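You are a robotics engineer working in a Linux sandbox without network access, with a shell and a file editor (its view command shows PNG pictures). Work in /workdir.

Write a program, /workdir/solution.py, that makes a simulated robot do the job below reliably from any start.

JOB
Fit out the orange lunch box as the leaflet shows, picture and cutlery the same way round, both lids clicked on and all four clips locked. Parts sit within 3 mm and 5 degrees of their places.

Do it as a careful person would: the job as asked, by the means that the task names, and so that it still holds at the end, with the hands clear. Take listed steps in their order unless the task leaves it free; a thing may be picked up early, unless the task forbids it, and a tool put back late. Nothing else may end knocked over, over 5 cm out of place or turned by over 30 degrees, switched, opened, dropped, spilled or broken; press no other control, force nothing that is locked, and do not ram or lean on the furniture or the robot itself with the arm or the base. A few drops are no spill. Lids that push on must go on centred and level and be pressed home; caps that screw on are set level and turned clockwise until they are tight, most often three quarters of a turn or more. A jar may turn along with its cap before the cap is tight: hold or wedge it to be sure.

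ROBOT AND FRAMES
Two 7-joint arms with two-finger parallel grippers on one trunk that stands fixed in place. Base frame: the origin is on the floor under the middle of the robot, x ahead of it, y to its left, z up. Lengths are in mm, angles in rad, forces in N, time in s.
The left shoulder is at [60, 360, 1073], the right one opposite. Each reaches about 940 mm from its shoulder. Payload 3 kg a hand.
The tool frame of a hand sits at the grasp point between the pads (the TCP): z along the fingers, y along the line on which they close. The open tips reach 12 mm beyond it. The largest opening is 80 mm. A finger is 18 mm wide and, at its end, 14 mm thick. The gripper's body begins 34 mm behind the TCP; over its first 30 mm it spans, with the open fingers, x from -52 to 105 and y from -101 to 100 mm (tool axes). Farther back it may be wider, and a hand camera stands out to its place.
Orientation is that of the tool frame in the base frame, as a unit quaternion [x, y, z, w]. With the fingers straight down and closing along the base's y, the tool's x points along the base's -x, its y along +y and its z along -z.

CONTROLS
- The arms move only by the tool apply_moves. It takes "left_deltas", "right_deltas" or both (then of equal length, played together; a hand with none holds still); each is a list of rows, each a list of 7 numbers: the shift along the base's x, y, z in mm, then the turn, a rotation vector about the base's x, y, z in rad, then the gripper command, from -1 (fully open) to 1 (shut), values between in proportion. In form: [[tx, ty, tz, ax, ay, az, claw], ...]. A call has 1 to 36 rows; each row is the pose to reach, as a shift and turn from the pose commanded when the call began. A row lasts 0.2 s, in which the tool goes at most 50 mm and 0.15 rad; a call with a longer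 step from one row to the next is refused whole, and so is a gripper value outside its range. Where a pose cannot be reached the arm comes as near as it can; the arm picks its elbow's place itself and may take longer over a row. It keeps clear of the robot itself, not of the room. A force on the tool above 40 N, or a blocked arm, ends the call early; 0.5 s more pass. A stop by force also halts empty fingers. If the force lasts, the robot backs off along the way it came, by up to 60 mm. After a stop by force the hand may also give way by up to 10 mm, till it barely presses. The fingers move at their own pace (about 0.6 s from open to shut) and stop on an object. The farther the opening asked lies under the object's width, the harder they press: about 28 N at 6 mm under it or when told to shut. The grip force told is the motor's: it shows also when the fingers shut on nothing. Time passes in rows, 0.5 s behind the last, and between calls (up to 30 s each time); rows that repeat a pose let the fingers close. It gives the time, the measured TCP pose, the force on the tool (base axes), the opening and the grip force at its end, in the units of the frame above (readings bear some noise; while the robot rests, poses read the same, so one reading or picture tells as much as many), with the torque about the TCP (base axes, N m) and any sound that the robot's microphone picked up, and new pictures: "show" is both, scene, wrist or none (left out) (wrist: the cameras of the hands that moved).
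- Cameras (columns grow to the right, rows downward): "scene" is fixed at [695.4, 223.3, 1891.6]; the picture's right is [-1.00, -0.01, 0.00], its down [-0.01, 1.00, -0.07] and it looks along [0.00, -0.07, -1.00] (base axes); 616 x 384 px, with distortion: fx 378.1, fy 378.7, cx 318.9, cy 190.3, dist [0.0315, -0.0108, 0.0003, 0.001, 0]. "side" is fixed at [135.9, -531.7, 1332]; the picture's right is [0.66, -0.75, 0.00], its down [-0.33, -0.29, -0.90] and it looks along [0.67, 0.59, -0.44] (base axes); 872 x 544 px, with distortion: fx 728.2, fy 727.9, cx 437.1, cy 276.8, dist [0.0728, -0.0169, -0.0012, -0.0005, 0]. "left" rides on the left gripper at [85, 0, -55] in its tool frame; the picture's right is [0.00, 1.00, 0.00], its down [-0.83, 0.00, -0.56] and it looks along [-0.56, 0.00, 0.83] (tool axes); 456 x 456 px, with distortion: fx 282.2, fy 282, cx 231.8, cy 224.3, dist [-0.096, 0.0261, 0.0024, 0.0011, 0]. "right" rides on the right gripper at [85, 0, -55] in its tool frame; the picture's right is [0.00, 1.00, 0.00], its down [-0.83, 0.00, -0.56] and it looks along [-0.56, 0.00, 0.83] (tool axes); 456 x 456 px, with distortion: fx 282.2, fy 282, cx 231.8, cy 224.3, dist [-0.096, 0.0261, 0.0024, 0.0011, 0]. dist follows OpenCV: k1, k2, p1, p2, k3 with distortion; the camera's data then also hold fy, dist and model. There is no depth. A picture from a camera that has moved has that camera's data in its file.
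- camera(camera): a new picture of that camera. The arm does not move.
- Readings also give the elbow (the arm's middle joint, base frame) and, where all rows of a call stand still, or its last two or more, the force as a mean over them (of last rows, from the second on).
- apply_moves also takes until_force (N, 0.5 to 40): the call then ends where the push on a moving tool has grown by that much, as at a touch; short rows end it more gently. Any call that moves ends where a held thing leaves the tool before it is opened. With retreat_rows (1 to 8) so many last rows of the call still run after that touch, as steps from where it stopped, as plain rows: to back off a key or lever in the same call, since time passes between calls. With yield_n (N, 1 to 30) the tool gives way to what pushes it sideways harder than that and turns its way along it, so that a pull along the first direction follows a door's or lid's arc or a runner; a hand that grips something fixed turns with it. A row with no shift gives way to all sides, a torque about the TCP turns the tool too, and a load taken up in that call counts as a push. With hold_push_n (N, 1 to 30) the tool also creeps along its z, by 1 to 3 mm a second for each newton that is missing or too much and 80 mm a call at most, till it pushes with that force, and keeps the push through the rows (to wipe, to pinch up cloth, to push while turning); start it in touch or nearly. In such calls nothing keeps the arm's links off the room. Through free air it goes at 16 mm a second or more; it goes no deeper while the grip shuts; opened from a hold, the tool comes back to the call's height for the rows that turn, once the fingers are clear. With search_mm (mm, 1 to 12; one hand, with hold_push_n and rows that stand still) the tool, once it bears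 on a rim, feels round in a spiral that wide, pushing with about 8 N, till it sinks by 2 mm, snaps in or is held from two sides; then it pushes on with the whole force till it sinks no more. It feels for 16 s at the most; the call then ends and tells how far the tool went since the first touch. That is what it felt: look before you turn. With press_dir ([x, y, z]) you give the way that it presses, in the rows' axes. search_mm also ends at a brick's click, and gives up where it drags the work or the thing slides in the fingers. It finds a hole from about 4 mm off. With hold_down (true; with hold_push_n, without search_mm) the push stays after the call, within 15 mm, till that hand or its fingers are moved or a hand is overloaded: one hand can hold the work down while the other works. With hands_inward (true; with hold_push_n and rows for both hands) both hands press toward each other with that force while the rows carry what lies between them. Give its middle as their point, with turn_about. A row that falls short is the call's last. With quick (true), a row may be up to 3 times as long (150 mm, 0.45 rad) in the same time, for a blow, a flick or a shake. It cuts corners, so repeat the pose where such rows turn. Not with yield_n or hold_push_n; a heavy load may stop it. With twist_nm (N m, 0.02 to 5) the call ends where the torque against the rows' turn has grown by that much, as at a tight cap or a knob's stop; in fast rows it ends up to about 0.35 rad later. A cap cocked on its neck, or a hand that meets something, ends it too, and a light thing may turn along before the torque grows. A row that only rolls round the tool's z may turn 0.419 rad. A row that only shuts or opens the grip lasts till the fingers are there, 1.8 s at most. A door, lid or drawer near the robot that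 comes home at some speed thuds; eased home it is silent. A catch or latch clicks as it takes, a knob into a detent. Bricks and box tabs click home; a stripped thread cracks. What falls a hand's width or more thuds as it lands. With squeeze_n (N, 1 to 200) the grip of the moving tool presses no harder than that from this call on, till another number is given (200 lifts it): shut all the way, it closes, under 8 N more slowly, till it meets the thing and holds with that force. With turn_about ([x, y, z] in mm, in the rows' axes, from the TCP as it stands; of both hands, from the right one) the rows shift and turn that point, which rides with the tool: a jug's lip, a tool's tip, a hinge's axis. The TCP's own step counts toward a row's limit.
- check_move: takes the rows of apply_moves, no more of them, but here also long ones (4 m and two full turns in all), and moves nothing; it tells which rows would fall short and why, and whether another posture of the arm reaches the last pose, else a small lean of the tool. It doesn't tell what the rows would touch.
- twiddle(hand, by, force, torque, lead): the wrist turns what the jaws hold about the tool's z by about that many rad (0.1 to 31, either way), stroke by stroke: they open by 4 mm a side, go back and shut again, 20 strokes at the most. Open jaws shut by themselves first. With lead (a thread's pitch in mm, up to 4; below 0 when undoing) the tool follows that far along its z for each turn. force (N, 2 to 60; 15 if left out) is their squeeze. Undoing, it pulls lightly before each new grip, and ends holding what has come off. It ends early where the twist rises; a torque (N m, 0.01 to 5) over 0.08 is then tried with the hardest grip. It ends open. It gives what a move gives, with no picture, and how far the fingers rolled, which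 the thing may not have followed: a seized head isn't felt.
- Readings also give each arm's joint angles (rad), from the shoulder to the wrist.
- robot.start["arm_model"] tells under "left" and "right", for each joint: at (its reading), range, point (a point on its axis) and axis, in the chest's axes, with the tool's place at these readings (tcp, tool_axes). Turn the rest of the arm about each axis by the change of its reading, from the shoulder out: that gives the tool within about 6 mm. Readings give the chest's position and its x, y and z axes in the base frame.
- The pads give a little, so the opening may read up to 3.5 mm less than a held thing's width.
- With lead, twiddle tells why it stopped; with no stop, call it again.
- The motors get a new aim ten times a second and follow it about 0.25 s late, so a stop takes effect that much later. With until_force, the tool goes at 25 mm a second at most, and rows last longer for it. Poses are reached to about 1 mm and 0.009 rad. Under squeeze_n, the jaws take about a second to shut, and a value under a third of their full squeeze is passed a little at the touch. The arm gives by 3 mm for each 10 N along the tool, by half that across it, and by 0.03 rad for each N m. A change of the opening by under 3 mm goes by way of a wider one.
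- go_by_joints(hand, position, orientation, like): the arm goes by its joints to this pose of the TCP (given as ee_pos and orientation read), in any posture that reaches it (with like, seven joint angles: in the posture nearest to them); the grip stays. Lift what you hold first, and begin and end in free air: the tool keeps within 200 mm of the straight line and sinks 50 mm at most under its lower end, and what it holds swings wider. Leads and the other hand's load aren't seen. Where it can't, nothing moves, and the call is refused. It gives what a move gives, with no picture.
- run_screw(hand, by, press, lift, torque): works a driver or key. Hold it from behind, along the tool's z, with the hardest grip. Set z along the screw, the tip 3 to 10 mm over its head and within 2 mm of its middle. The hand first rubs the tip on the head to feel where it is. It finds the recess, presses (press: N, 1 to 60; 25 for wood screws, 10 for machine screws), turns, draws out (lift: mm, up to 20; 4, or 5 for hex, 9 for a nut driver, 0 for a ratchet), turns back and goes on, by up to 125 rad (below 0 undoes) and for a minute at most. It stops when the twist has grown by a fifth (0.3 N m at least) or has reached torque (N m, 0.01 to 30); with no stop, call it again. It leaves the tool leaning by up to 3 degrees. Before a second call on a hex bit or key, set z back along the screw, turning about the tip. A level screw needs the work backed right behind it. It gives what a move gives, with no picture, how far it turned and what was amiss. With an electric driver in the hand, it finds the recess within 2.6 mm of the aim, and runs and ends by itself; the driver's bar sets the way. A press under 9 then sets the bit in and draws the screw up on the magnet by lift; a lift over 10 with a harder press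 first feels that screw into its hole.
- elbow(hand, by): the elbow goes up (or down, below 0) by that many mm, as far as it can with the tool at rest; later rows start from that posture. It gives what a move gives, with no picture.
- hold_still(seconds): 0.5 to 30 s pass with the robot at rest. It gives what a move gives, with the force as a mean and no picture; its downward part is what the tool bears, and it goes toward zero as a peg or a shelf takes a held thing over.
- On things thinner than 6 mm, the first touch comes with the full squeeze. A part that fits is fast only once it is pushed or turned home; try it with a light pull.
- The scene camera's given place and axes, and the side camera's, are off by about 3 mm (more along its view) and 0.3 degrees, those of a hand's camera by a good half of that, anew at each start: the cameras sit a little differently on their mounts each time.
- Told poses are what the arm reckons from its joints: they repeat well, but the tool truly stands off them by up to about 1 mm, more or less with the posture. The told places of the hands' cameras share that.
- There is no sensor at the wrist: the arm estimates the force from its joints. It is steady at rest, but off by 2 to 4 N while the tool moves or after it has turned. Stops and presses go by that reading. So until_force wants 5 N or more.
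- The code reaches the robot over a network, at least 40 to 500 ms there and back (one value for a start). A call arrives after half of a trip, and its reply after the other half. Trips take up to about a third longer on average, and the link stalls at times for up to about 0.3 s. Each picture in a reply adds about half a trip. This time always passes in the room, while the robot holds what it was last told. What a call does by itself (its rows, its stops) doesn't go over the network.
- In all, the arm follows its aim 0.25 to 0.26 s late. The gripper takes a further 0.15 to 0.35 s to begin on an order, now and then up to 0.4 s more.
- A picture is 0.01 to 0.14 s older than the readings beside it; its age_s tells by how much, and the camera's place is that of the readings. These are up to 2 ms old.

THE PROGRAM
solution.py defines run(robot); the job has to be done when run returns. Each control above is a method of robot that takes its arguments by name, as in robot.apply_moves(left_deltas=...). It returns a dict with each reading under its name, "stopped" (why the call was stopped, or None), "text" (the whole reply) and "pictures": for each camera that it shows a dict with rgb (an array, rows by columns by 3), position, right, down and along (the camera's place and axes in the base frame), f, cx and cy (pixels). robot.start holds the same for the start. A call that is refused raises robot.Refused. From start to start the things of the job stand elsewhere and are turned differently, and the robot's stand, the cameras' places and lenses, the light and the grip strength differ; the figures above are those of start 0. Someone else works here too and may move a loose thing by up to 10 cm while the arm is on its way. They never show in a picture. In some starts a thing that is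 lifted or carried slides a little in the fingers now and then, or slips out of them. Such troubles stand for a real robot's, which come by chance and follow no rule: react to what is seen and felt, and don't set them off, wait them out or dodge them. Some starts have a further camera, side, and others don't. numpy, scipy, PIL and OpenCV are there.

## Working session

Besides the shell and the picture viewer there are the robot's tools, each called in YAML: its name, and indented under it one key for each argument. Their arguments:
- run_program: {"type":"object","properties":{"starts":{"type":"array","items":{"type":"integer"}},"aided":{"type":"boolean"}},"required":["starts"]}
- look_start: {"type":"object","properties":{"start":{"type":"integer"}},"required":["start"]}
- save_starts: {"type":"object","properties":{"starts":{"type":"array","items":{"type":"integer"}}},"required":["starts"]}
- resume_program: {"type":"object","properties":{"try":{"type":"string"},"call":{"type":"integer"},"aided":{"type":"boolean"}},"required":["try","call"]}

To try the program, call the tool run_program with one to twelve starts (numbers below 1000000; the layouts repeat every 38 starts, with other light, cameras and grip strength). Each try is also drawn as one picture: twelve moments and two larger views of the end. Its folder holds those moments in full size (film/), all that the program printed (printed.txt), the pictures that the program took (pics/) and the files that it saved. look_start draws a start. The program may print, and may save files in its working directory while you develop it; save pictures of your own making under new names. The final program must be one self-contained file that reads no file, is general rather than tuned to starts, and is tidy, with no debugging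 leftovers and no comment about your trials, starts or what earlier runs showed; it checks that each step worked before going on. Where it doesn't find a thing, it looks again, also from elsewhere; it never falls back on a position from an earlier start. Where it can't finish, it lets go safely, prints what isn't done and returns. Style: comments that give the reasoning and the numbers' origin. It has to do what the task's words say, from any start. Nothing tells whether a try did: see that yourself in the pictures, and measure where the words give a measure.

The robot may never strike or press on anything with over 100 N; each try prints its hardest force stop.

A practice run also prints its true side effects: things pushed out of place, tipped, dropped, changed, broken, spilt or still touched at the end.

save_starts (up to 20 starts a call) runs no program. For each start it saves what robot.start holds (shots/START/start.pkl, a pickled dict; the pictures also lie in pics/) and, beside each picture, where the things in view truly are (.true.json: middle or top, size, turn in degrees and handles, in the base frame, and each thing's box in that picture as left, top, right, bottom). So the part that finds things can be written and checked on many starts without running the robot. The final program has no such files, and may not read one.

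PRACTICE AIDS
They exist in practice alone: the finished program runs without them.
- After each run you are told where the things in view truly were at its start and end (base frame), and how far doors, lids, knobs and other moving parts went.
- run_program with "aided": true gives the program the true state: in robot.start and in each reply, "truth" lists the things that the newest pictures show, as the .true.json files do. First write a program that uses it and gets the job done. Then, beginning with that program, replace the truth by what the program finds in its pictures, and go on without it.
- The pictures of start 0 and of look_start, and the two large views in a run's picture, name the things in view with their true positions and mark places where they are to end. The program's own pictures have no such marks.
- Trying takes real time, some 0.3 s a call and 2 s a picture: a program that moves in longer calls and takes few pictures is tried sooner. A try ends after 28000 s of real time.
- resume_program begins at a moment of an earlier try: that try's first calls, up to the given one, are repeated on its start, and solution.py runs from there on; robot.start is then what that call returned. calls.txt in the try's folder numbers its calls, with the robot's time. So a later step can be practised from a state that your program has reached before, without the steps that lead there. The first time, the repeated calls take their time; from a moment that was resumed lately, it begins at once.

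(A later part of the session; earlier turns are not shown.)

```bash
cd /workdir/dev && cat p3_arm.py p4_bench.py
```

```text
# ---------------------------------------------------------------------- arms

ROW_TURN = 7.0        # a row may turn 0.15 rad (8.6 degrees)
CALL_ROWS = 36        # the most that a call takes
TOUCH = 6             # N; the force reading is off by up to 4 N on the move
WRIST_BACK, WRIST_ASIDE = 207, 88   # the wrist from the TCP, read off the arm model
WRIST_RANGE = 250, 700              # from the shoulder; the elbow's stop is at 707
TWIST_RANGE = 150                   # the last joint goes 164 degrees each way


def batches(items, size):
    return [items[first:first + size] for first in range(0, len(items), size)]


def grid(xs, ys, zs, radius=0):
    return [(*point, radius) for point in itertools.product(xs, ys, zs)]


# A shut finger and the hand behind it, as balls (x, y, z, radius) in the tool frame.
FINGER_BALLS = np.array(
    grid((-9, 0, 9), (0, 7, 14), [TIPS]) + grid((-5, 0, 5), (4, 10), [8], 4) + grid((-2, 2), [8], [0], 7)
    + grid((-9, 0, 9), (0, 17), [-4.5]) + grid((-9.5, 0, 9.5), (10, 21.5), [-14]) + grid((-10, 0, 10), (12, 26), [-24]))
HAND_BALLS = np.array(
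    grid((-8, 8), np.linspace(-90, 90, 13), [-44], 10)             # gripper body
    + grid([0], np.linspace(-72, 72, 7), (-64, -90), 29)
    + grid([-42], np.linspace(-36, 36, 5), (-55, -80), 10)         # sensor box
    + grid([90], (-28, 0, 28), [-70], 22) + grid([55], [0], [-100], 15)   # camera and its stalk
    + grid([0], [0], (-140, -200, -260), 55))                      # last link


class Arm:
    """One arm: its readings, its straight moves and its hand camera."""

    def __init__(self, robot, name, heard):
        self.robot, self.name, self.heard = robot, name, heard
        self.side = 1 if name == "left" else -1
        self.reply = robot.start
        self.shoulder = (np.array(robot.start["arm_model"][name]["point"][0])
                         @ np.array(robot.start["chest axes"]) + robot.start["chest position"])
        self.rest = hand(*self.shoulder + [320, 90 * self.side, -70])
        self.aim, self.readings = self.pose, 1
        self.opening = 80.0
        self.camera_errors = []

    @property
    def pose(self):
        result = pose(*self.reply[self.name + "_ee_pos"])
        result[:3, :3] = Rotation.from_quat(self.reply[self.name + "_orientation"]).as_matrix()
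        return result

    @property
    def width(self):
        return self.reply[self.name + "_grip_width"]

    def wrist(self, tool):
        toward = placed(np.linalg.inv(tool), self.shoulder)[:2]
        return placed(tool, [*toward * WRIST_ASIDE / np.linalg.norm(toward), -WRIST_BACK])

    def stretch(self, tool):
        return np.linalg.norm(self.wrist(tool) - self.shoulder)

    def elbow_drift(self):
        """How far the elbow stands beside the upright plane through shoulder and wrist."""
        (x, y, _), (ex, ey, _) = [self.wrist(self.pose), self.reply[self.name + "_elbow"]] - self.shoulder
        return abs(x * ey - y * ex) / np.hypot(x, y)

    def twist(self, tool):
        """The tool's yaw, as that at the last joint's mid-range and the turn away from it."""
        dx, dy, _ = tool[:3, 3] - self.shoulder
        middle = np.degrees(np.arctan2(dy, dx)) - 45 * self.side
        return middle, wrapped(yaw_of(tool @ DOWN) - middle)

    def reaches(self, tool, slack=0):
        return (WRIST_RANGE[0] - slack < self.stretch(tool) < WRIST_RANGE[1] + slack
                and abs(self.twist(tool)[1]) < TWIST_RANGE + slack)

    def balls(self, tool, opening):
        """Fingers, hand and forearm as balls in the base frame."""
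        finger = FINGER_BALLS + [0, opening / 2, 0, 0]
        local = np.vstack([finger, finger * [1, -1, 1, 1], HAND_BALLS])
        wrist = self.wrist(tool)
        forearm = np.linspace(wrist, (wrist + self.shoulder) / 2 + [0, 0, 100], 5)
        return np.vstack([np.c_[placed(tool, local[:, :3]), local[:, 3]],
                          np.c_[forearm, np.linspace(70, 130, 5)]])   # 60 thick, and room for the elbow's drift

    def path(self, poses, step):
        """Row poses along straight lines; the yaw goes the way round that the last joint allows."""
        marks = [np.r_[p[:3, 3], tilt_of(p @ DOWN), sum(self.twist(p))] for p in poses]
        rows = []
        for a, b in zip(marks, marks[1:]):
            count = max(np.linalg.norm((b - a)[:3]) / step, np.linalg.norm((b - a)[3:]) / ROW_TURN)
            for mark in np.linspace(a, b, int(count) + 2)[1:]:
                rows.append(from_vector(np.r_[mark[:5], 0]) @ hand(yaw=mark[5]))
        return rows

    def deltas(self, rows):
        back, claw = np.linalg.inv(self.aim), 1 - self.opening / 40
        return {self.name + "_deltas": [
            np.r_[(row - self.aim)[:3, 3], np.radians(to_vector(row @ back)[3:]), claw].tolist() for row in rows]}

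    def play(self, rows, **options):
        """Send rows; tells why the robot stopped early, if it did."""
        moves = max(apart(self.aim, rows[-1])) > 0.01
        self.reply = self.robot.apply_moves(**self.deltas(rows), **options)
        for line in re.findall(r"heard:(.*)", self.reply["text"]):
            self.heard += re.findall(r"snap|pop|click", line)
        trace(self, rows[-1])  #DBG
        # Rows count from the commanded pose, which is not told. Each move ends some
        # 0.4 mm off it, differently each time, so it is estimated as a running mean.
        if self.reply["stopped"] or (not options and max(apart(self.pose, rows[-1])) > 3):
            self.aim, self.readings = self.pose, 0
        elif options:   # feeling its way, the arm may be giving under a push
            self.aim = rows[-1]
        elif moves:
            self.readings = min(self.readings + 1, 6)
            self.aim = rows[-1] @ from_vector(to_vector(relative(rows[-1], self.pose)) / self.readings)
        return self.reply["stopped"]

    def follow(self, rows):
        stopped = self.play(rows)
        if stopped or max(apart(self.pose, rows[-1])) > 6:
            raise Trouble(f"the {self.name} arm did not get there: {stopped or 'out of reach'}")

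    def move(self, *targets, step=45):
        for rows in batches(self.path([self.aim, *targets], step), CALL_ROWS):
            self.follow(rows)

    def cruise(self, route, step):
        """A long move. The elbow drifts sideways by up to 5 mm a row, toward the
        room and the joints' stops, so it is raised again on the way."""
        for rows in batches(self.path([self.aim, *route], step), 6):
            self.follow(rows)
            for _ in range(2):   # a call brings it back by about 35 mm
                if self.elbow_drift() > 30:
                    self.reply, self.readings = self.robot.elbow(hand=self.name, by=100), 0
                    trace(self, self.aim)  #DBG

    def feel(self, target, beyond=0.0, force=TOUCH):
        """Go slowly to a pose and on down by so much, until something is touched; tells whether it was.

        A stop acts 0.25 s late, so the last stretch goes at 5 mm/s: that adds only about 4 N."""
        way = (target - self.aim)[:3, 3]
        way /= max(np.linalg.norm(way), 1e-6)
        near = pose(*-way * min(4, apart(self.aim, target)[0])) @ target
        rows = self.path([self.aim, near], 3) + self.path([near, raised(target, -beyond)], 1)
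        return any(self.play(call, until_force=force) for call in batches(rows, CALL_ROWS))

    def settle(self, target):
        """Go to a pose, and again until the move's chance error comes out under 0.4 mm."""
        for _ in range(5):
            self.move(raised(target, 1), target)
            if np.hypot(*(self.pose - target)[:2, 3]) < 0.4:
                return

    def fingers(self, opening):
        self.opening = opening
        self.play([self.aim])

    def view(self, picture):
        """The hand camera sits 1 to 3 mm off its nominal place; the fingers show by how much."""
        view = View(picture, placed(self.pose, CAMERA_AT))
        if self.width > 79 and (error := view.camera_error(self.pose, 80)) is not None:
            self.camera_errors.append(error)
        if self.camera_errors:
            view.eye = placed(self.pose, CAMERA_AT + np.median(self.camera_errors, axis=0))
        view.hidden |= view.cover([PALM, *finger_solids(self.width)], self.pose, 2)
        return view

    def look(self):
        reply = self.robot.camera(camera=self.name)
        shot(self, reply)  #DBG
        return self.view(reply["pictures"][self.name])


# --------------------------------------------------------------------- bench

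MATCH = 0.65   # a part counts as seen when this share of its visible outline lies on edges


class Bench:
    """What is where, as last seen."""

    def __init__(self, frame):
        self.frame = frame   # the box's spot on the work board
        self.where = {}
        self.astray = set()  # parts that have fallen and don't lie flat

    def blocks(self, without):
        return [(self.where[part] @ frame, half)
                for part in self.where if part is not without for frame, half in part.blocks]

    def clearance(self, without=None):
        """A function that tells how far some balls keep from everything known."""
        blocks = self.blocks(without) + [(self.frame @ frame, half) for frame, half in FURNITURE]
        into = np.linalg.inv([frame for frame, _ in blocks])
        halves = np.array([half for _, half in blocks])

        def gap(balls):
            over = np.abs(into[:, :3, :3] @ balls[:, :3].T + into[:, :3, 3:]) - halves[:, :, None]
            return (np.linalg.norm(np.maximum(over, 0), axis=1) + np.minimum(over.max(axis=1), 0) - balls[:, 3]).min()
        return gap

    def in_box(self, point):
        x, y, _ = placed(np.linalg.inv(self.where.get(BOX, self.frame)), point)
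        return abs(x) < 60 and abs(y) < 100

    def holds(self, part):
        return part in self.where and self.in_box(self.where[part][:3, 3])

    def level(self, part, point):
        """The height of the part's underside if it lies flat at this point."""
        x, y, _ = placed(np.linalg.inv(self.frame), point)
        if part is BOX:
            height = 0
        elif self.in_box(point):
            height = part.goal[2, 3]
        elif part.holder and np.hypot(x - part.holder[0], y - part.holder[1]) < 30:
            height = part.holder[2]
        else:
            height = 0 if x < 85 and abs(y) < 380 else -9
        return self.frame[2, 3] + height

    def plausible(self, part, point):
        """Whether the point lies in the work area; the leaflet's pictures and the clutter behind don't."""
        x, y, z = placed(np.linalg.inv(self.frame), point)
        if part is BOX:
            return abs(x) < 300 and abs(z) < 80
        return -140 < x < (100 if -200 < y < 230 else 230) and abs(y) < 570 and -30 < z < 80

    def occluders(self, view, part, frame):
        """The mask of the other parts' blocks that stand between the camera and this part."""
        points, front = placed(frame, np.vstack(part.solids)), []
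        for middle, half in self.blocks(part):
            local = placed(np.linalg.inv(middle), np.r_[[view.eye], points])
            outside = np.c_[local - half, -local - half]
            if outside[0, outside[1:].min(axis=0).argmax()] < 0:
                front.append(corners((middle, half)))
        return view.cover(front, np.eye(4), 2)

    def fit(self, view, part, guess, doubt):
        model = SEEN_IN_BOX.get(part, part) if self.in_box(guess[:3, 3]) else part
        return align(model.colour, [view.sight(model, self.occluders(view, part, guess))], guess, doubt)

    def resting(self, view, part, guess):
        """The part's pose near a guess and how well it matches. One picture tells height
        and tilt poorly, so the part is taken to lie flat unless that fits clearly worse."""
        tilts = np.where(part.sides[1::-1] > 40, 10, 1)   # a narrow part's roll doesn't show
        free, free_match, seen = self.fit(view, part, guess, (4, 4, 8, *tilts, 5))
        level = pose(*free[:2, 3], self.level(part, free[:3, 3]), yaw_of(free))
        flat, match, _ = self.fit(view, part, level, (3, 3, 0.6, 0.1, 0.1, 3))
        flat = pose(*flat[:2, 3], level[2, 3], yaw_of(flat))
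        log('  measure', part.name, 'free %.2f flat %.2f seen %.2f' % (free_match, match, seen), to_vector(relative(self.frame, flat)), 'free-flat', to_vector(relative(flat, free)))  #DBG
        if seen < 0.3 or not view.shows_marks(part, free):
            return guess, 0.0
        margin = 0.1 if self.in_box(flat[:3, 3]) else 0.05   # the box's glow blurs the edges
        alike = match > free_match - margin or max(apart(flat, free)) < 2
        strayed = match > 0.8 and lean(free) > 20   # so much tilt would have spoilt the flat fit
        return (flat, match) if alike or strayed else (free, free_match)

    def measure(self, view, part, guess):
        """The same, with more starts for a slender part: slid along itself, it still matches fairly well."""
        best = self.resting(view, part, guess)
        if part.sides[:2].max() > 3 * part.sides[:2].min():
            for shift in (8, -8, 16, -16, 24, -24):
                if 0.5 < best[1] < 0.9:
                    slid = guess @ pose(*shift * (part.sides == part.sides.max()))
                    best = max(best, self.resting(view, part, slid), key=lambda result: result[1])
        return best

    def candidates(self, view, part, attitudes):
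        """Rough poses for the patches of a part's colour and size, the best overlap first."""
        sides = np.sort(part.sides)
        guesses = []
        for contour in view.blobs(part.colour):
            middle, size, _ = cv2.minAreaRect(contour)
            spot = view.on_level(np.array(middle), self.frame[2, 3] + 15)
            short, long = np.sort(size) / view.scale(spot)
            # Under 55 px a shape can't be told from its look-alikes.
            if (self.plausible(part, spot) and max(size) > 55
                    and 0.55 < long / sides[2] < 1.7 and short < 1.6 * np.hypot(*sides[:2])):
                for attitude in attitudes:
                    guesses += view.guesses(part, contour, self.level(part, spot), attitude)
        return [guess for overlap, guess in sorted(guesses, key=lambda entry: -entry[0])[:5] if overlap > 0.5]

    def find(self, view, part):
        """Search the whole picture for a part; gives its pose or None."""
        best, best_match = None, MATCH + 0.1
        for guess in self.candidates(view, part, [pose()]):
            frame, match = self.measure(view, part, self.fit(view, part, guess, (8, 8, 8, 4, 4, 6))[0])
            if match > best_match and self.plausible(part, frame[:3, 3]):
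                best, best_match = frame, match
        return best

    def fit_all(self, views, part, guess, doubt):
        model = SEEN_FALLEN.get(part, part)
        sights = [view.sight(model, self.occluders(view, part, guess)) for view in views]
        return align(model.colour, sights, guess, doubt)

    def triangulate(self, views, part):
        """Find a part that may lie any way and at any height. Each picture's
        guesses slide along its line of sight to where the other pictures agree."""
        model, starts = SEEN_FALLEN.get(part, part), []
        for view, attitude in itertools.product(views, (pose(), pose(z=45), *part.falls)):
            for guess in self.candidates(view, model, [attitude]):
                ray = view.eye - guess[:3, 3]
                frames = [pose(*ray * rise / ray[2]) @ guess for rise in range(-30, 56, 5)]
                contrasts = [sum(other.contrast(model, frame) for other in views) for frame in frames]
                starts.append((max(contrasts), frames[np.argmax(contrasts)]))
        best, best_match = None, MATCH
        for _, frame in sorted(starts, key=lambda start: -start[0])[:12]:
            for doubt in ((6, 6, 8, 15, 20, 8), (2, 2, 3, 5, 20, 3)):
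                frame, match, seen = self.fit_all(views, part, frame, doubt)
            if match > best_match and seen > 0.4 and self.plausible(part, frame[:3, 3]):
                best, best_match = frame, match
        log('  triangulate', part.name, '%.2f' % best_match, None if best is None else (to_vector(relative(self.frame, best)), lean(best).round()))  #DBG
        self.match = best_match  #DBG
        return best

    def locate(self, views, part):
        """Note where several pictures show a part; tells whether they do."""
        self.astray.discard(part)
        frame = self.triangulate(views, part)
        if frame is None:
            return any(self.update(view, part) for view in views)
        if part in (FORK, SPOON) and abs(roll := rolled_about_y(frame)) < 15:   # so little roll doesn't show
            frame = frame @ pose(pitch=-roll)
        flat = pose(*frame[:2, 3], self.level(part, frame[:3, 3]), yaw_of(frame))
        if lean(frame) < 4 and frame[2, 3] < flat[2, 3] + 2.5:
            frame = flat
        else:
            self.astray.add(part)
        lowest = placed(frame, np.vstack(SEEN_FALLEN.get(part, part).solids))[:, 2].min()
        self.where[part] = raised(frame, np.clip(self.frame[2, 3] - lowest, 0, 2) if part in self.astray else 0)
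        return True

    def update(self, view, part):
        """Look for a part where it was, then in the whole picture; forget its place if it isn't there."""
        before = self.where.get(part)
        if part in self.astray:
            self.where[part], match, _ = self.fit_all([view], part, before, (0.5, 0.5, 0.5, 0.5, 0.5, 0.5))
            log('  still', part.name, '%.2f' % match)  #DBG
            if match > MATCH - 0.15:   # what it lies on hides some edges
                return True
            self.astray.discard(part)
        frame, match = (None, 0) if before is None else self.measure(view, part, before)
        if match < MATCH:
            frame = self.find(view, part)
        if frame is None:
            if part is not BOX:
                self.where.pop(part, None)
            return False
        self.shift(part, frame)
        return True

    def confirm(self, view, part):
        """Touch up a well-known pose from a picture that shows only some of the part."""
        before = self.where[part]
        frame, match, seen = self.fit(view, part, before, (1, 1, 0.4, 0.1, 0.1, 0.7))
        log('  confirm', part.name, '%.2f seen %.2f' % (match, seen), to_vector(relative(before, frame)))  #DBG
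        if match > MATCH:
            self.shift(part, pose(*frame[:2, 3], before[2, 3], yaw_of(frame)))
        return match > MATCH

    def shift(self, part, frame):
        """Note a part's new pose; what is in the box goes along with it."""
        if part is BOX and BOX in self.where:
            motion = frame @ np.linalg.inv(self.where[BOX])
            self.where.update({other: motion @ at for other, at in self.where.items() if self.in_box(at[:3, 3])})
        self.where[part] = frame
```

```bash
cd /workdir/dev && sed -n 1,290p p5_job.py
```

```text
# ----------------------------------------------------------------------- job

HOVER = 80       # from here a part is in the middle of the hand camera's picture
CARRY = 70       # a carried part's underside over the board: 20 mm over the box's rim
TRIES = 6        # at each step

# Spots whose pictures together cover the work area, from the box's spot.
SEARCH = (20, -330), (0, -160), (0, 0), (90, -330), (0, -450), (-70, -300), (0, 250), (110, -450), (0, 420)

# Free places on the board, within both arms' reach, for handing a part over.
HAND_OVER = [(x, y) for x in (-75, -60, -88) for y in (-180, -165, -195, -150)]


@dataclass
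class Held:
    part: Part
    grip: Grip
    pose: np.ndarray     # the part's pose in the tool frame
    source: np.ndarray   # where it was taken from


class Job:
    def __init__(self, robot):
        self.robot = robot
        self.heard = []
        self.arms = [Arm(robot, name, self.heard) for name in ("left", "right")]
        self.arm = self.arms[0]   # the one at work; the other rests
        self.bench = Bench(pose(700, 0, 770))   # until the box is seen: a bench in front of the robot
        self.held = None
        self.placed = set()       # parts seen in their places
        self.clicked = set()      # lids and clips heard to take
        self.tries = Counter()    # by step
        self.missed = []          # tool poses at which a grip failed

    # ---- moving

    def room(self, without=None):
        """A function that tells how far a hand, with its load, keeps from everything else."""
        gap = self.bench.clearance(without)

        def at(arm, tool, opening):
            balls = arm.balls(tool, opening)
            if self.held:
                load = placed(tool @ self.held.pose, np.vstack([corners(b) for b in self.held.part.blocks]))
                sag = np.linalg.norm(load - tool[:3, 3], axis=1) * np.radians(8)   # it may slide between the pads
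                balls = np.r_[balls, np.c_[load, sag]]
            return gap(balls)
        return at

    def routes(self, start, target):
        """Straight; else over the top; else with the hand turned in the open, in front of the box."""
        yield [target]
        for rise, drop in itertools.product((0, 50, 120), repeat=2):
            up, down = raised(start, rise), raised(target, drop)
            yield [up, down, target]
            for x, y in ((-60, -200), (-220, -300), (-220, -100)):
                gate = placed(self.bench.frame, (x, y, 0))[:2]
                yield [up, *(pose(*gate - end[:2, 3]) @ end for end in (up, down)), down, target]

    def travel(self, target, opening=None):
        """Take the working hand to a pose by a way that keeps 8 mm clear, or as clear as its ends are."""
        arm, room = self.arm, self.room()
        width = arm.width if opening is None else max(arm.width, opening)
        need = min(9, room(arm, arm.aim, width), room(arm, target, width)) - 1
        for route in self.routes(arm.aim, target):
            if all(arm.reaches(row, slack=5) and room(arm, row, width) > need
                   for row in arm.path([arm.aim, *route], 12)):
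                arm.opening = arm.opening if opening is None else opening
                return arm.cruise(route, step=30 if self.held else 45)
        raise Trouble(f"no free way for the {arm.name} arm")

    def free_arms(self):
        """The working arm, then the other unless a load ties the work to the first."""
        return [self.arm] + [arm for arm in self.arms if arm is not self.arm and not self.held]

    def use(self, arm):
        if arm is not self.arm:
            self.travel(self.arm.rest)
            self.arm = arm

    # ---- looking

    def look_at(self, point, height, turn=0):
        """A picture of a point, from about that far over it, by whichever hand gets there."""
        room = self.room()
        for back in (0, 40, 80, 120, 170):
            for arm in self.free_arms():
                way = (arm.shoulder - point) * [1, 1, 0]
                for yaw, aside in itertools.product((0, -30, 30), (0, 50, 100)):
                    tool = hand(*point + back * way / np.linalg.norm(way) + [0, aside, height + back / 2], turn + yaw)
                    if arm.reaches(tool) and room(arm, tool, 80) > 10:
                        self.use(arm)
                        self.travel(tool, None if self.held else 80)
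                        return self.without_load(arm.look())
        return None

    def without_load(self, view):
        if self.held:
            view.hidden |= view.cover(map(corners, self.held.part.blocks), self.arm.pose @ self.held.pose, 3)
        return view

    def first_views(self):
        """The pictures at the start; then new ones with the arms drawn back, and from along the bench."""
        pictures = self.robot.start["pictures"]
        yield from [arm.view(pictures[arm.name]) for arm in self.arms]
        yield View(pictures["scene"])
        for arm in self.arms:
            arm.move(hand(arm.rest[0, 3], *arm.aim[1:3, 3]))
        yield View(self.robot.camera(camera="scene")["pictures"]["scene"])
        for y in (400, 200, 50):
            self.arm.move(hand(550, y, 1080))
            yield self.arm.look()

    def feel_board(self):
        """How much higher the board is than it looked. The shallow grips need
        that to half a millimetre, which only a touch gives."""
        tool = self.fingertips_to([self.bench.frame @ hand(-95, 0, TIPS)], 15)
        touched = self.arm.feel(tool, beyond=7)
        error = (self.arm.pose - tool)[2, 3]
        log('board', error)  #DBG
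        self.arm.move(raised(tool, CARRY), step=25)
        return error if touched and abs(error) < 4 else 0.0

    def find_box(self):
        bench = self.bench
        if not any(bench.update(view, BOX) for view in self.first_views()):
            raise Trouble("the orange box is nowhere to be seen")
        for near in (False, True):
            box = bench.where[BOX]
            bench.frame = bench.where[BOX] = pose(*box[:3, 3], wrapped(yaw_of(box), 180))
            if not near:
                self.arm = self.arms[1]
                self.use(self.arms[0])
                view = self.look_at(box[:3, 3], 170)
                bench.where[BOX], match, _ = align(BOX.colour, [view.sight(BOX)], bench.frame, (10, 10, 10, 0.3, 0.3, 5))
                if match < MATCH:
                    raise Trouble("the orange box is not where it seemed to be")
        bench.frame = bench.where[BOX] = raised(bench.frame, self.feel_board())
        # Its outline is the same both ways round; the cradles tell the cutlery end.
        turned = bench.frame @ pose(yaw=180)
        log('roughness', view.roughness(CRADLES, turned), view.roughness(CRADLES, bench.frame), to_vector(bench.frame)); ORIGIN[:] = bench.frame[:3, 3]  #DBG
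        if view.roughness(CRADLES, turned) > 1.5 * view.roughness(CRADLES, bench.frame):
            bench.where[BOX] = turned
        # The board's holders are the first places to look; no part is gripped unseen.
        bench.where.update({part: bench.frame @ pose(*part.holder) for part in PARTS if part.holder})

    def survey(self, part, point):
        """Look round a point from three sides for a part that may lie any way; tells whether it is there."""
        point, height = np.r_[point[:2], self.bench.frame[2, 3]], 230 if part is LID else 150
        views = [self.look_at(point, height, turn) for turn in (70, 0, -70)]
        return self.bench.locate([view for view in views if view], part)

    def search(self, needed):
        """Look over the work area, spot by spot, until every part's place is known."""
        bench = self.bench
        spots = [placed(bench.frame, (*spot, 0)) for spot in SEARCH]
        for height, spot in itertools.product((190, 110), spots):
            missing = [part for part in PARTS if part not in bench.where]
            if not missing or (height < 190 and needed not in missing):
                break
            view = self.look_at(spot, height)
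            for part in missing if view else ():
                bench.update(view, part)
        if needed not in bench.where and not any(self.survey(needed, spot) for spot in spots):
            raise Trouble(f"the {needed.name} is nowhere to be seen")

    def goal(self, part):
        """Where a part belongs. The tub lid goes where the tub is, and then they go together."""
        if part is TUB_LID and TUB_LID not in self.clicked:
            return self.bench.where[TUB] @ relative(TUB.goal, TUB_LID.goal)
        return self.bench.where[BOX] @ part.goal

    def inspect(self, latest=None):
        """Look into the box and note which parts are in their places. The job allows 3 mm
        and 5 degrees; part of that is kept for the camera's error, and more for the latest part."""
        bench = self.bench
        view = self.look_at(bench.where[BOX][:3, 3], 160)
        if view is None or not (bench.holds(LID) or bench.update(view, BOX)):
            raise Trouble("the box is out of sight")
        for part in [LID] if bench.holds(LID) else reversed(CONTENTS):
            if not bench.holds(part) or (part is TUB and (bench.holds(TUB_LID) or TUB_LID in self.clicked)):
                continue
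            self.placed.discard(part)
            if not (bench.update(view, part) or self.survey(part, self.goal(part)[:3, 3])):
                continue
            if part in self.clicked:   # a lid hides what it is on, but shows where that is
                base, seen = BOX if part is LID else TUB, bench.where[part]
                bench.shift(base, seen @ relative(part.goal, base.goal))
                bench.shift(part, seen)
            off, turned = min((apart(goal, bench.where[part]) for goal in part.turns(self.goal(part))),
                              key=lambda errors: errors[1])
            log('INSPECT', part.name, '%.1f mm %.1f deg' % (off, turned), to_vector(relative(self.goal(part), bench.where[part])))  #DBG
            if off < min(3, (1.7 if part is latest else 2.3) + 0.3 * self.tries[part]) and turned < 3.5:
                self.placed.add(part)
            elif part in bench.astray:   # it may hide the others, which are looked at once it is put right
                break
        for clip, hinge in CLIPS.items() if LID in self.placed else ():
            red = sample(view.score("red"), view.project(placed(bench.where[LID] @ hinge, OPEN_CLIP))).mean()
            self.placed.discard(clip)
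            if red < 0.7 and (clip in self.clicked or self.tries[clip] > 2):
                self.placed.add(clip)

    # ---- taking and putting

    def misses(self, tool):
        """How often a grip has failed with the fingers about there."""
        return sum(np.linalg.norm((tool - other)[:3, 3]) < 8 and abs(tool[:3, 1] @ other[:3, 1]) > 0.95
                   for other in self.missed)

    def effort(self, arm, grip, tool, opening, room):
        """How awkward it is to take or leave a part with the tool there; infinite where it can't be done."""
        poses = tool, tool @ pose(z=-HOVER), raised(tool, 20)
        if not all(map(arm.reaches, poses)):
            return np.inf
        gap = min(room(arm, at, opening) for at in poses)
        if gap < -1.2:   # about what the places are known to
            return np.inf
        return (grip.cost + max(0, arm.stretch(tool) - 660) / 15 + max(0, 1 - gap)
                + abs(arm.twist(tool)[1]) / 100 + 3 * self.misses(tool))

    def ways_in(self, part, room):
        """The arms and grips that can put a part in its place, each with the effort."""
        for arm, grip in itertools.product(self.arms, part.grips):
            effort = min(self.effort(arm, grip, goal @ np.linalg.inv(grip.hang), grip.leave, room)
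                         for goal in part.turns(self.bench.where[BOX] @ part.goal))
            if effort < np.inf:
                yield effort + (arm is not self.arm) / 2, arm, grip

    def ranked(self, frame, ways, room):
        """Those of these ways that can take a part at this pose, the easiest first."""
        ways = [(more + self.effort(arm, grip, frame @ grip.tool, grip.enter, room), arm, grip)
                for more, arm, grip in ways]
        return sorted((way for way in ways if way[0] < np.inf), key=lambda way: way[0])

    def free_spots(self, part, room):
        """Places from which a part can be put in, each with the effort. The
        divider stands safely only in the box, and the lid has room only on its block."""
        if part in (DIVIDER, LID):
            yield 0, self.bench.where[BOX] if part is DIVIDER else self.bench.frame @ pose(*LID.holder)
            return
        gap, ways = self.bench.clearance(part), list(self.ways_in(part, room))
        body = np.vstack([corners(cuboid) for cuboid in part.blocks]) + [0, 0, 6]
        for (x, y), yaw in itertools.product(HAND_OVER, range(0, 360, 30)):
            spot = self.bench.frame @ pose(x, y, yaw=yaw)
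            if gap(np.c_[placed(spot, body), np.full(len(body), 4)]) > 0:
                yield from [(effort, spot) for effort, _, _ in self.ranked(spot, ways, room)[:1]]

    def best_spot(self, arm, grip, spots, room):
        """The pose to let a part go in at the easiest of these spots, or None."""
        spots = [(more, spot @ grip.release) for more, spot in spots]
        efforts = [more + self.effort(arm, grip, spot @ np.linalg.inv(grip.hang), grip.leave, room)
                   for more, spot in spots]
        return spots[np.argmin(efforts)][1] if min(efforts, default=np.inf) < np.inf else None

    def plan(self, part):
        """The arm and grip to take a part with, and where to set it down if they can't put it in."""
        at, room = self.bench.where[part], self.room(part)
        spare = tuple(part.rescue(at)) if part.rescue else part.spare_grips
        direct = None
        for _, arm, grip in self.ranked(at, self.ways_in(part, room), room)[:1]:
            direct = arm, grip, None
            tilted = part is TUB_LID and lean(at) > 3 and not self.bench.holds(part)   # too much for its shallow grip
            if not tilted and self.misses(at @ grip.tool) < 2:
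                return direct
        spots = list(self.free_spots(part, room))
        for _, arm, grip in self.ranked(at, itertools.product([0], self.arms, spare + part.grips), room):
            if (spot := self.best_spot(arm, grip, spots, room)) is not None:
                return arm, grip, None if grip.release is part.goal else spot
        return direct

    def approach(self, part):
        """Bring a hand over a part and see that it is still there, for it may
        have been moved while the arm was on its way. Gives the plan."""
        bench = self.bench
        for _ in range(5):
            self.search(part)
            expected, plan = bench.where[part], self.plan(part)
            if plan is None:   # perhaps it was seen poorly
                self.survey(part, expected[:3, 3])
                continue
            arm, grip, spot = plan
            log('PLAN', part.name, arm.name, to_vector(grip.tool @ DOWN), grip.width, None if spot is None else to_vector(relative(bench.frame, spot)))  #DBG
            self.use(arm)
            self.travel(expected @ grip.tool @ pose(z=-HOVER), grip.enter)
            if (bench.update(arm.look(), part) and max(apart(expected, bench.where[part])) < 6
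                    and self.ranked(bench.where[part], [(0, arm, grip)], self.room(part))):
                return plan
        raise Trouble(f"neither hand can take the {part.name} as it lies")

    def take(self, part):
```

```bash
cd /workdir/dev && sed -n 291,560p p5_job.py; cat build.py rb res.py exp.py pc.py
```

```text
        """Pick a part up; gives the spot to hand it over at, or None if it can go straight in."""
        bench = self.bench
        arm, grip, spot = self.approach(part)
        tool = bench.where[part] @ grip.tool
        beside = tool @ pose(x=grip.butt)
        arm.move(beside @ pose(z=-24))
        if arm.feel(beside):
            if relative(beside, arm.pose)[2, 3] < -2:
                self.missed.append(tool)
                raise Trouble(f"the fingers met something over the {part.name}")
            tool = tool @ pose(z=relative(tool, arm.pose)[2, 3] - 0.7)   # off the surface it lies on
            arm.move(tool)
        if grip.butt:
            arm.move(tool @ pose(x=-1.5), step=2)
        arm.fingers(grip.hold)
        if not grip.sound(arm.width):
            self.missed.append(tool)
            width = arm.width
            arm.fingers(grip.enter)
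            raise Trouble(f"the grip on the {part.name} reads {width} mm instead of {grip.width}")
        source = bench.where.pop(part)
        x, _, z = relative(arm.pose, source @ grip.tool)[:3, 3]
        self.held = Held(part, grip, pose(0 if grip.butt else x, 0, z) @ grip.hang, source)
        self.placed.discard(part)
        bench.astray.discard(part)
        arm.move(raised(arm.aim, 20), step=7)
        arm.move(arm.aim @ pose(z=(CARRY - 15) / arm.aim[2, 2]), step=25)   # back the way the hand came
        return spot

    def check_load(self, view):
        """Measure how the part sits in the hand; tells whether that worked. It is taken
        to sit nearly as it was gripped, unless a slide between the pads fits clearly better."""
        held, tool = self.held, self.arm.pose
        if held.grip.empty(self.arm.width):
            raise Trouble(f"the {held.part.name} has slipped out")
        if not held.grip.sound(self.arm.width):
            return False
        if held.part is DIVIDER:   # it is seen edge-on, and its slot seats it however it hangs
            return True
        model = SEEN_IN_HAND.get(held.part, held.part)

        def fit(guess, doubt):
            sight = view, lambda at: view.outline(model, at @ held.pose), view.hidden
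            return align(model.colour, [sight], guess, doubt)

        firm = fit(tool, (0.3, 1, 1, 1, 0.4, 1))
        slid = max((fit(tool @ pose(pitch=pitch), (2, 1, 4, 3, 4, 2)) for pitch in (0, 4, -4, 9, -9, 18, -18)),
                   key=lambda result: round(result[1], 2))
        frame, match, _ = slid if slid[1] > firm[1] + 0.08 or held.part is LID else firm
        log('  in hand', held.part.name, '%.2f slid %.2f' % (firm[1], slid[1]), to_vector(relative(tool, firm[0])), to_vector(relative(tool, slid[0])))  #DBG
        if match > MATCH:
            held.pose = relative(tool, frame) @ held.pose
        return match > MATCH

    def holding_at(self, frames):
        """The easiest tool pose that holds the load at one of these poses."""
        tools = [frame @ np.linalg.inv(self.held.pose) for frame in frames]
        return min(tools, key=lambda tool: (not self.arm.reaches(tool), abs(self.arm.twist(tool)[1])))

    def let_go(self):
        arm, held = self.arm, self.held
        self.bench.where[held.part] = arm.pose @ held.pose
        self.held = None
        if held.part is TUB_LID and self.bench.holds(TUB_LID):
            # Opened inside the box's rim, 50 mm high, the fingers would wedge and lift the box.
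            arm.move(raised(arm.aim, self.bench.frame[2, 3] + 51 + TIPS - arm.aim[2, 3]), step=3)
        arm.fingers(held.grip.leave)
        arm.move(arm.aim @ pose(x=held.grip.butt, z=-5), arm.aim @ pose(x=held.grip.butt, z=-45), step=15)

    def set_down(self, spot):
        """Set the load down on the board, where the other hand, or a better grip, can take it."""
        arm = self.arm
        self.travel(raised(self.holding_at([spot]), CARRY))
        if self.check_load(arm.look()):   # otherwise it feels for the board from up here
            arm.move(raised(self.holding_at([spot]), 12), step=25)
        arm.feel(self.holding_at([spot]), beyond=5)
        self.let_go()

    def put_aside(self):
        """Put the load back where it came from, if it lay well there; else on a free spot."""
        arm, held, spot = self.arm, self.held, None
        if self.bench.in_box(held.source[:3, 3]) or lean(held.source) > 3:
            self.held = None
            room = self.room()
            spot = self.best_spot(arm, held.grip, list(self.free_spots(held.part, room)), room)
            self.held = held
        self.set_down(held.source if spot is None else spot)

    def give_up(self):
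        """Lower the load onto whatever is under it."""
        self.arm.feel(raised(self.arm.aim, self.bench.frame[2, 3] - self.arm.aim[2, 3]))
        self.let_go()

    def put_in(self):
        """Lower the load into its place, aiming by one picture that shows both."""
        arm, bench, part = self.arm, self.bench, self.held.part
        for _ in range(4):
            expected = self.holding_at(part.turns(self.goal(part)))
            self.travel(raised(expected, CARRY))
            view = arm.look()
            if not self.check_load(view):
                raise Trouble(f"the {part.name} doesn't sit in the hand as it should")
            bases = (BOX, TUB) if part is TUB_LID else (BOX,)
            if not all(bench.confirm(self.without_load(view), base) for base in bases):
                self.inspect()
                if self.to_do()[0] is not part:
                    raise Trouble("the box's contents have shifted")
                continue
            target = self.holding_at(part.turns(self.goal(part)))
            arm.move(raised(target, part.entry), step=20)
            self.heard.clear()
            arm.feel(target, beyond=4)
            short = arm.pose[2, 3] - target[2, 3]
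            log('PUT', part.name, 'short %.1f' % short, (arm.pose - target)[:2, 3], self.heard)  #DBG
            self.note_snap(part)
            if short < part.guided or part in self.clicked:
                if part not in LIDS:
                    arm.settle(raised(target, short + 0.8))
                return self.let_go()
            arm.move(raised(arm.aim, CARRY - short), step=15)
        raise Trouble(f"the {part.name} does not go in")

    # ---- lids and clips

    def note_snap(self, lid):
        """A lid snaps as it takes and pops as it comes off again."""
        for sound in self.heard:
            if sound == "snap":
                self.clicked.add(lid)
            elif sound == "pop":
                self.clicked.discard(lid)

    def fingertips_to(self, tools, height, opening=0):
        """Bring the fingertips to stand that far short of the first pose that an arm reaches, and give it."""
        for tool, arm in itertools.product(tools, self.free_arms()):
            if arm.reaches(tool) and arm.reaches(tool @ pose(z=-height)):
                self.use(arm)
                self.travel(tool @ pose(z=-height), opening)
                if abs(arm.width - opening) > 2:
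                    arm.fingers(opening)
                self.heard.clear()
                return tool
        raise Trouble("it is out of reach")

    def fingertips_on(self, lid, frame, opening=0):
        """The same for the middle of a lid's top, with the least turn of the hand."""
        top = corners(lid.blocks[0])[:, 2].max()
        tools = [frame @ hand(z=top + TIPS, yaw=yaw) for yaw in range(0, 360, 90)]
        return self.fingertips_to(sorted(tools, key=lambda tool: apart(tool, self.arm.aim)[1]), 20, opening)

    def press_home(self, lid):
        tool = self.fingertips_on(lid, self.goal(lid))
        for force in (TOUCH, 12, 20):
            self.arm.feel(raised(tool, 2), beyond=5 + force / 2, force=force)
            log('PRESS', lid.name, 'short %.1f' % (self.arm.pose - tool)[2, 3], self.heard)  #DBG
            self.arm.move(raised(tool, 12), step=6)
            self.note_snap(lid)
            if lid in self.clicked:
                return

    def slide_tub_lid(self):
        """No finger fits beside the tub's lid, but two fingertips on top take it along,
        and the tub too once it has clicked. The arm's give turns 1 mm into 3 N."""
        arm, lid = self.arm, self.bench.where[TUB_LID]
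        goal = min(TUB_LID.turns(self.goal(TUB_LID)), key=lambda frame: apart(frame, lid)[1])
        lid = pose(*lid[:3, 3], yaw_of(lid))
        arm.feel(self.fingertips_on(TUB_LID, lid, opening=20), beyond=6)
        start = raised(arm.aim, -1)
        end = goal @ relative(lid, start)
        arm.move(start, raised(end, (start - end)[2, 3]), step=1)
        arm.move(raised(arm.aim, 20), step=5)
        self.note_snap(TUB_LID)

    def lock(self, clip):
        """Wipe a clip down with shut fingers, 0.7 mm clear of where it ends, so that its catch takes it;
        on a second try, push it home. Where the arm is too short, the hand slants as little as it can."""
        yaw = wrapped(yaw_of(self.bench.where[LID]), 180)
        hinge = self.bench.where[LID] @ CLIPS[clip]
        outward = hinge[:3, 0]
        bulk = np.abs(outward @ pose(yaw=yaw)[:3, :2]) @ (9, 14.5)   # the shut fingers' half sizes
        tool = self.fingertips_to(
            [hand(*placed(hinge, (CLIP_LIP + 0.7 + bulk, aside, -16.5)), yaw, pitch) @ pose(z=-TIPS)
             for pitch in range(0, 21, 2) for aside in (0, 15, -15)], 37)
        self.arm.feel(tool, force=15)
        for _ in range(8 if self.tries[clip] > 1 else 0):
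            if "click" not in self.heard:
                self.arm.feel(pose(*-0.5 * outward) @ self.arm.aim, force=15)
        away = pose(*4 * outward) @ self.arm.aim   # so as not to brush it open again
        self.arm.move(away, away @ pose(z=-42), step=12)
        log('CLIP', clip, self.heard)  #DBG
        self.note_snap(LID)
        # The first clip often stays a degree open until the opposite one centres the lid; then both click.
        silent = [other for other in CLIPS if self.tries[other] and other not in self.clicked | {clip}]
        self.clicked.update([clip, *silent][:self.heard.count("click")])

    # ---- the whole job

    def to_do(self):
        """What is not done yet, in the leaflet's order."""
        steps = [part for part in PARTS
                 if part not in self.placed or (part in LIDS and part not in self.clicked)]
        return steps + sorted((clip for clip in CLIPS if clip not in self.placed), key=lambda clip: self.tries[clip])

    def fetch(self, part):
        for _ in range(3):
            spot = self.take(part)
            if spot is None:
                return self.put_in()
            self.set_down(spot)
        raise Trouble(f"no grip on the {part.name} fits into the box")

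    def do(self, step):
        at = self.bench.where.get(step)
        if step in CLIPS:
            self.lock(step)
        elif step is TUB_LID and at is not None and apart(at, self.goal(step))[0] < 20 and lean(at) < 12:
            self.slide_tub_lid()
        elif step not in self.placed | self.clicked:
            self.fetch(step)
        if step in LIDS and step not in self.clicked:
            self.press_home(step)
        self.inspect(latest=step)

    def recover(self, step):
        """After trouble: put down what is held, get the hand into the open, and see what has changed."""
        arm, held = self.arm, self.held
        arm.fingers(arm.opening)   # if the load has just left them, they are still closing
        if held and not held.grip.empty(arm.width):
            self.put_aside()
        self.held = None
        arm.move(raised(arm.aim, max(5, self.bench.frame[2, 3] + 110 - arm.aim[2, 3])), step=15)
        last = self.bench.where.get(step, arm.pose @ held.pose if held else None)
        if last is not None and step not in self.placed:
            self.survey(step, last[:3, 3])
        self.inspect()

    def attempt(self, action, *arguments):
        """Tells whether the action went without trouble."""
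        try:
            action(*arguments)
        except (Trouble, self.robot.Refused) as trouble:
            print(trouble)
            log('TROUBLE', trouble)  #DBG
            return False
        return True

    def run(self):
        if not any(self.attempt(self.find_box) for _ in range(2)):
            return
        while self.to_do() and self.tries[step := self.to_do()[0]] < TRIES:
            self.tries[step] += 1
            log('STEP', getattr(step, 'name', step))  #DBG
            if not (self.attempt(self.do, step) or any(self.attempt(self.recover, step) for _ in range(3))):
                break
        if self.held:
            self.attempt(self.give_up)
        self.attempt(self.travel, self.arm.rest)


def run(robot):
    job = Job(robot)
    hook(job)  #DBG
    job.run()
    left = [getattr(step, "name", step) for step in job.to_do()]
    print("Not done: " + ", ".join(left) if left else "The lunch box is fitted out and locked.")
import sys
d='/workdir/dev/'; final='final' in sys.argv
s=open(d+'head.py').read()+open(d+'p0_geo.py').read()+('' if final else open(d+'dbg.py').read())+''.join(open(d+f+'.py').read() for f in('p1_parts','p2_vis','p3_arm','p4_bench','p5_job'))
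if len(sys.argv)>1 and not final: s=s.replace('DROPS={}','DROPS='+sys.argv[1])
if final: s=''.join(l for l in s.splitlines(True) if '#DBG' not in l)
open('/workdir/solution.py','w').write(s); print(len(s.splitlines()),'lines')
#!/bin/bash
cd /workdir/dev; python3 build.py; cat res.py exp.py >> ../solution.py

def resumed(robot):
    """The job's state right after a test drop, rebuilt from that run's log."""
    import glob
    t=robot.start['t']
    for d in sorted(glob.glob('/workdir/runs/*')):
        try: L=open(d+'/log.txt').read().split('\n')
        except OSError: continue
        hits=[i for i,l in enumerate(L) if 'TEST DROP' in l and abs(float(L[i-1].split()[0])-t)<.35]
        if not hits or not any(l.startswith('roughness') for l in L): continue
        i=hits[0]; n=int(d.split('start')[1]); S=pickle.load(open(d+'/shots.pkl','rb')); O=S[-1][4]
        h={'l':'left','r':'right'}[L[i-1].split()[1]]
        at=np.array(L[i-1].split('[')[1].split(']')[0].split(),float)+O
        if np.linalg.norm(at-robot.start[h+'_ee_pos'])<3: break
    else: raise SystemExit('no such drop')
    st=pickle.load(open('/workdir/shots/0/start.pkl','rb')); robot.start['arm_model']=st['arm_model']
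    j=Job(robot); ORIGIN[:]=O; b=j.bench; b.frame=pose(*O)
    for a in j.arms:
        a.camera_errors=[s for s in S if s[0]==a.name][-1][3] if any(s[0]==a.name for s in S) else []; a.opening=round(a.width)
        if a.name==h: j.arm=a
    step=[l[5:] for l in L[:i] if l.startswith('STEP')][-1]; part=[p for p in PARTS if p.name==step][0]; T={}
    for l in L[:i]:
        if l.startswith('  LOOK'): T.update({x.split()[0]:[float(y.lstrip('yt')) for y in x.split()[1:]] for x in l.split('|')[1:]})
    for p,k,z in zip((BOX,*PARTS),'box div tub tlid fork spoon lid'.split(),(25,22,16,6,2,3,5)): b.where[p]=pose(*T[k][:4])@pose(z=-z)
    done=PARTS[:PARTS.index(part)]
    for p in done:
        if apart(b.where[p],b.where[BOX]@p.goal)[0]>6: b.where.pop(p)
    j.placed=set(done); j.clicked={TUB_LID}&j.placed; j.tries[part]=1
    g=min(part.grips,key=lambda g:abs(g.hold-j.arm.opening))
    j.held=Held(part,g,min((x.hang for x in part.grips),key=lambda x:apart(j.arm.pose@x,pose())[1]),b.where.pop(part))
    full=j.to_do; j.to_do=lambda:[s for s in full() if s is part]
    log('RESUMED',d,step); log('STEP',step); log('TROUBLE TEST DROP')
    return j,part
def run(robot):
    j,part=resumed(robot); j.attempt(j.recover,part); j.find_box=lambda:0; globals()['TRIES']=4; j.run(); print('left:',[p.name for p in j.to_do()])
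from mock import *
import pickle
np.set_printoptions(suppress=True,precision=0,linewidth=200)
for r,step,O,W,astray in pickle.load(open('/workdir/dev/cases.pkl','rb')):
    if sys.argv[1:] and not any(a==step or a==r[9:]+step for a in sys.argv[1:]): continue
    j=Job(M(0)); b=j.bench; b.frame=O; b.where={p:W[p.name] for p in (BOX,*PARTS) if p.name in W}; part=[p for p in PARTS if p.name==step][0]
    if astray: b.astray.add(part)
    t=time.time(); p=j.plan(part); at=b.where[part]
    print(r,step,astray,to_vector(relative(O,at)),'->',p and (p[0].name,to_vector(relative(O,at@p[1].tool)@DOWN),p[1].enter,None if p[2] is None else to_vector(relative(O,p[2]))),'%.0fs'%(time.time()-t))
    if p is None:
        room=j.room(part); G=list(part.rescue(at)) if part.rescue else list(part.spare_grips)
        for arm in j.arms:
            R=[(room(arm,at@g.tool,g.enter),k) for k,g in enumerate(G) if arm.reaches(at@g.tool)]
            if R:
                gap,k=max(R); g=G[k]; B=arm.balls(at@g.tool,g.enter); c=b.clearance(part); w=min(B,key=lambda x:c(x[None]))
                print('   ',arm.name,'best gap %.1f'%gap,to_vector(relative(O,at@g.tool)@DOWN),'at',w[:3]-O[:3,3],w[3],'spots',len(S:=list(j.free_spots(part,room))),['%.1f'%room(arm,s@g.release@np.linalg.inv(g.hang),g.leave) for _,s in S[:3]])
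```

```bash
cd /workdir/runs; for d in *; do if [ -f $d/printed.txt ] && ! grep -q "TEST DROP" $d/printed.txt && grep -qiE "slip|left the|leaves" $d/printed.txt; then echo "$d: $(grep -iE 'slip|left the|leaves' $d/printed.txt | head -2 | cut -c1-150 | tr '\n' '|') => $(tail -1 $d/printed.txt | cut -c1-80)"; fi; done; ls | wc -l; cat /workdir/dev/lg /workdir/dev/ev /workdir/dev/ed.py /workdir/dev/calls.py
```

```text
035_start57: tub lid: the right arm did not get there: stopped in row 1 (right hand): the held thing left the tool; the commanded pose is now the measured one| => Not done: tub lid, fork, spoon, box lid, near clip, far clip, right clip, left c
037_start62: divider: the left arm did not get there: stopped in row 3 (left hand): the held thing left the tool; the commanded pose is now the measured one| => The lunch box is fitted out and locked.
037_start67: tub lid: the right arm did not get there: stopped in row 4 (right hand): the held thing left the tool; the commanded pose is now the measured one|the right arm did not get there: stopped in row 1 (right hand): the held thing left the tool; the commanded pose is now the measured one| => Not done: tub lid, fork, spoon, box lid, near clip, far clip, right clip, left c
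042_start77: the left arm did not get there: stopped in row 4 (left hand): the held thing left the tool; the commanded pose is now the measured one| => The lunch box is fitted out and locked.
103
#!/bin/bash
# lg RUN : the log, shortened
cat /workdir/runs/$1*/log.txt | sed 's/stopped in row \([0-9]*\).*changed by.*/TOUCH\1/; s/  */ /g; s/\[ /[/g; s/ \]/]/g; s/-0\. /0 /g; s/0\. /0 /g; s/lunch //' 
#!/bin/bash
# ev RUN : events on one line each step
./lg $1 | grep -E "^(STEP|INSPECT|PUT|PRESS|CLIP|TROUBLE)" | sed 's/^INSPECT \(.*\) \([0-9.]*\) mm \([0-9.]*\) deg.*/I:\1 \2\/\3/; s/^PUT .* short \([-0-9.]*\) \[.*\] /put \1 /; s/^PRESS .* short/press/; s/^CLIP [a-z]* clip//; s/ \[\]//' | tr '\n' ';' | sed "s/;STEP/\nSTEP/g; s/;I:box lid 0.0\/0.0//g" | sed -z "s/\nSTEP \([a-z]*\) clip;/ \1/g"; echo
def ed(f,*pairs):
    f='/workdir/dev/'+f; s=open(f).read()
    for a,b in zip(pairs[::2],pairs[1::2]):
        assert s.count(a)==1,(f,s.count(a),a)
        s=s.replace(a,b)
    open(f,'w').write(s)
def between(f,a,b,new):
    f='/workdir/dev/'+f; s=open(f).read(); i=s.index(a); j=s.index(b,i+1) if b else len(s)
    open(f,'w').write(s[:i]+new+s[j:])
import glob,sys,os
for d in sorted(sum([glob.glob(f'/workdir/runs/{r}') for r in sys.argv[1:]],[])):
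    L=open(d+'/log.txt').read().split('\n'); C=[l.split() for l in open(d+'/calls.txt')]; out=[]
    for i,l in enumerate(L):
        if l.startswith('STEP'): step=l[5:]
        if 'TEST DROP' in l: out.append(step+' '+min(C,key=lambda c:abs(float(c[1])-float(L[i-1].split()[0])))[0])
    print(os.path.basename(d),', '.join(out))
```

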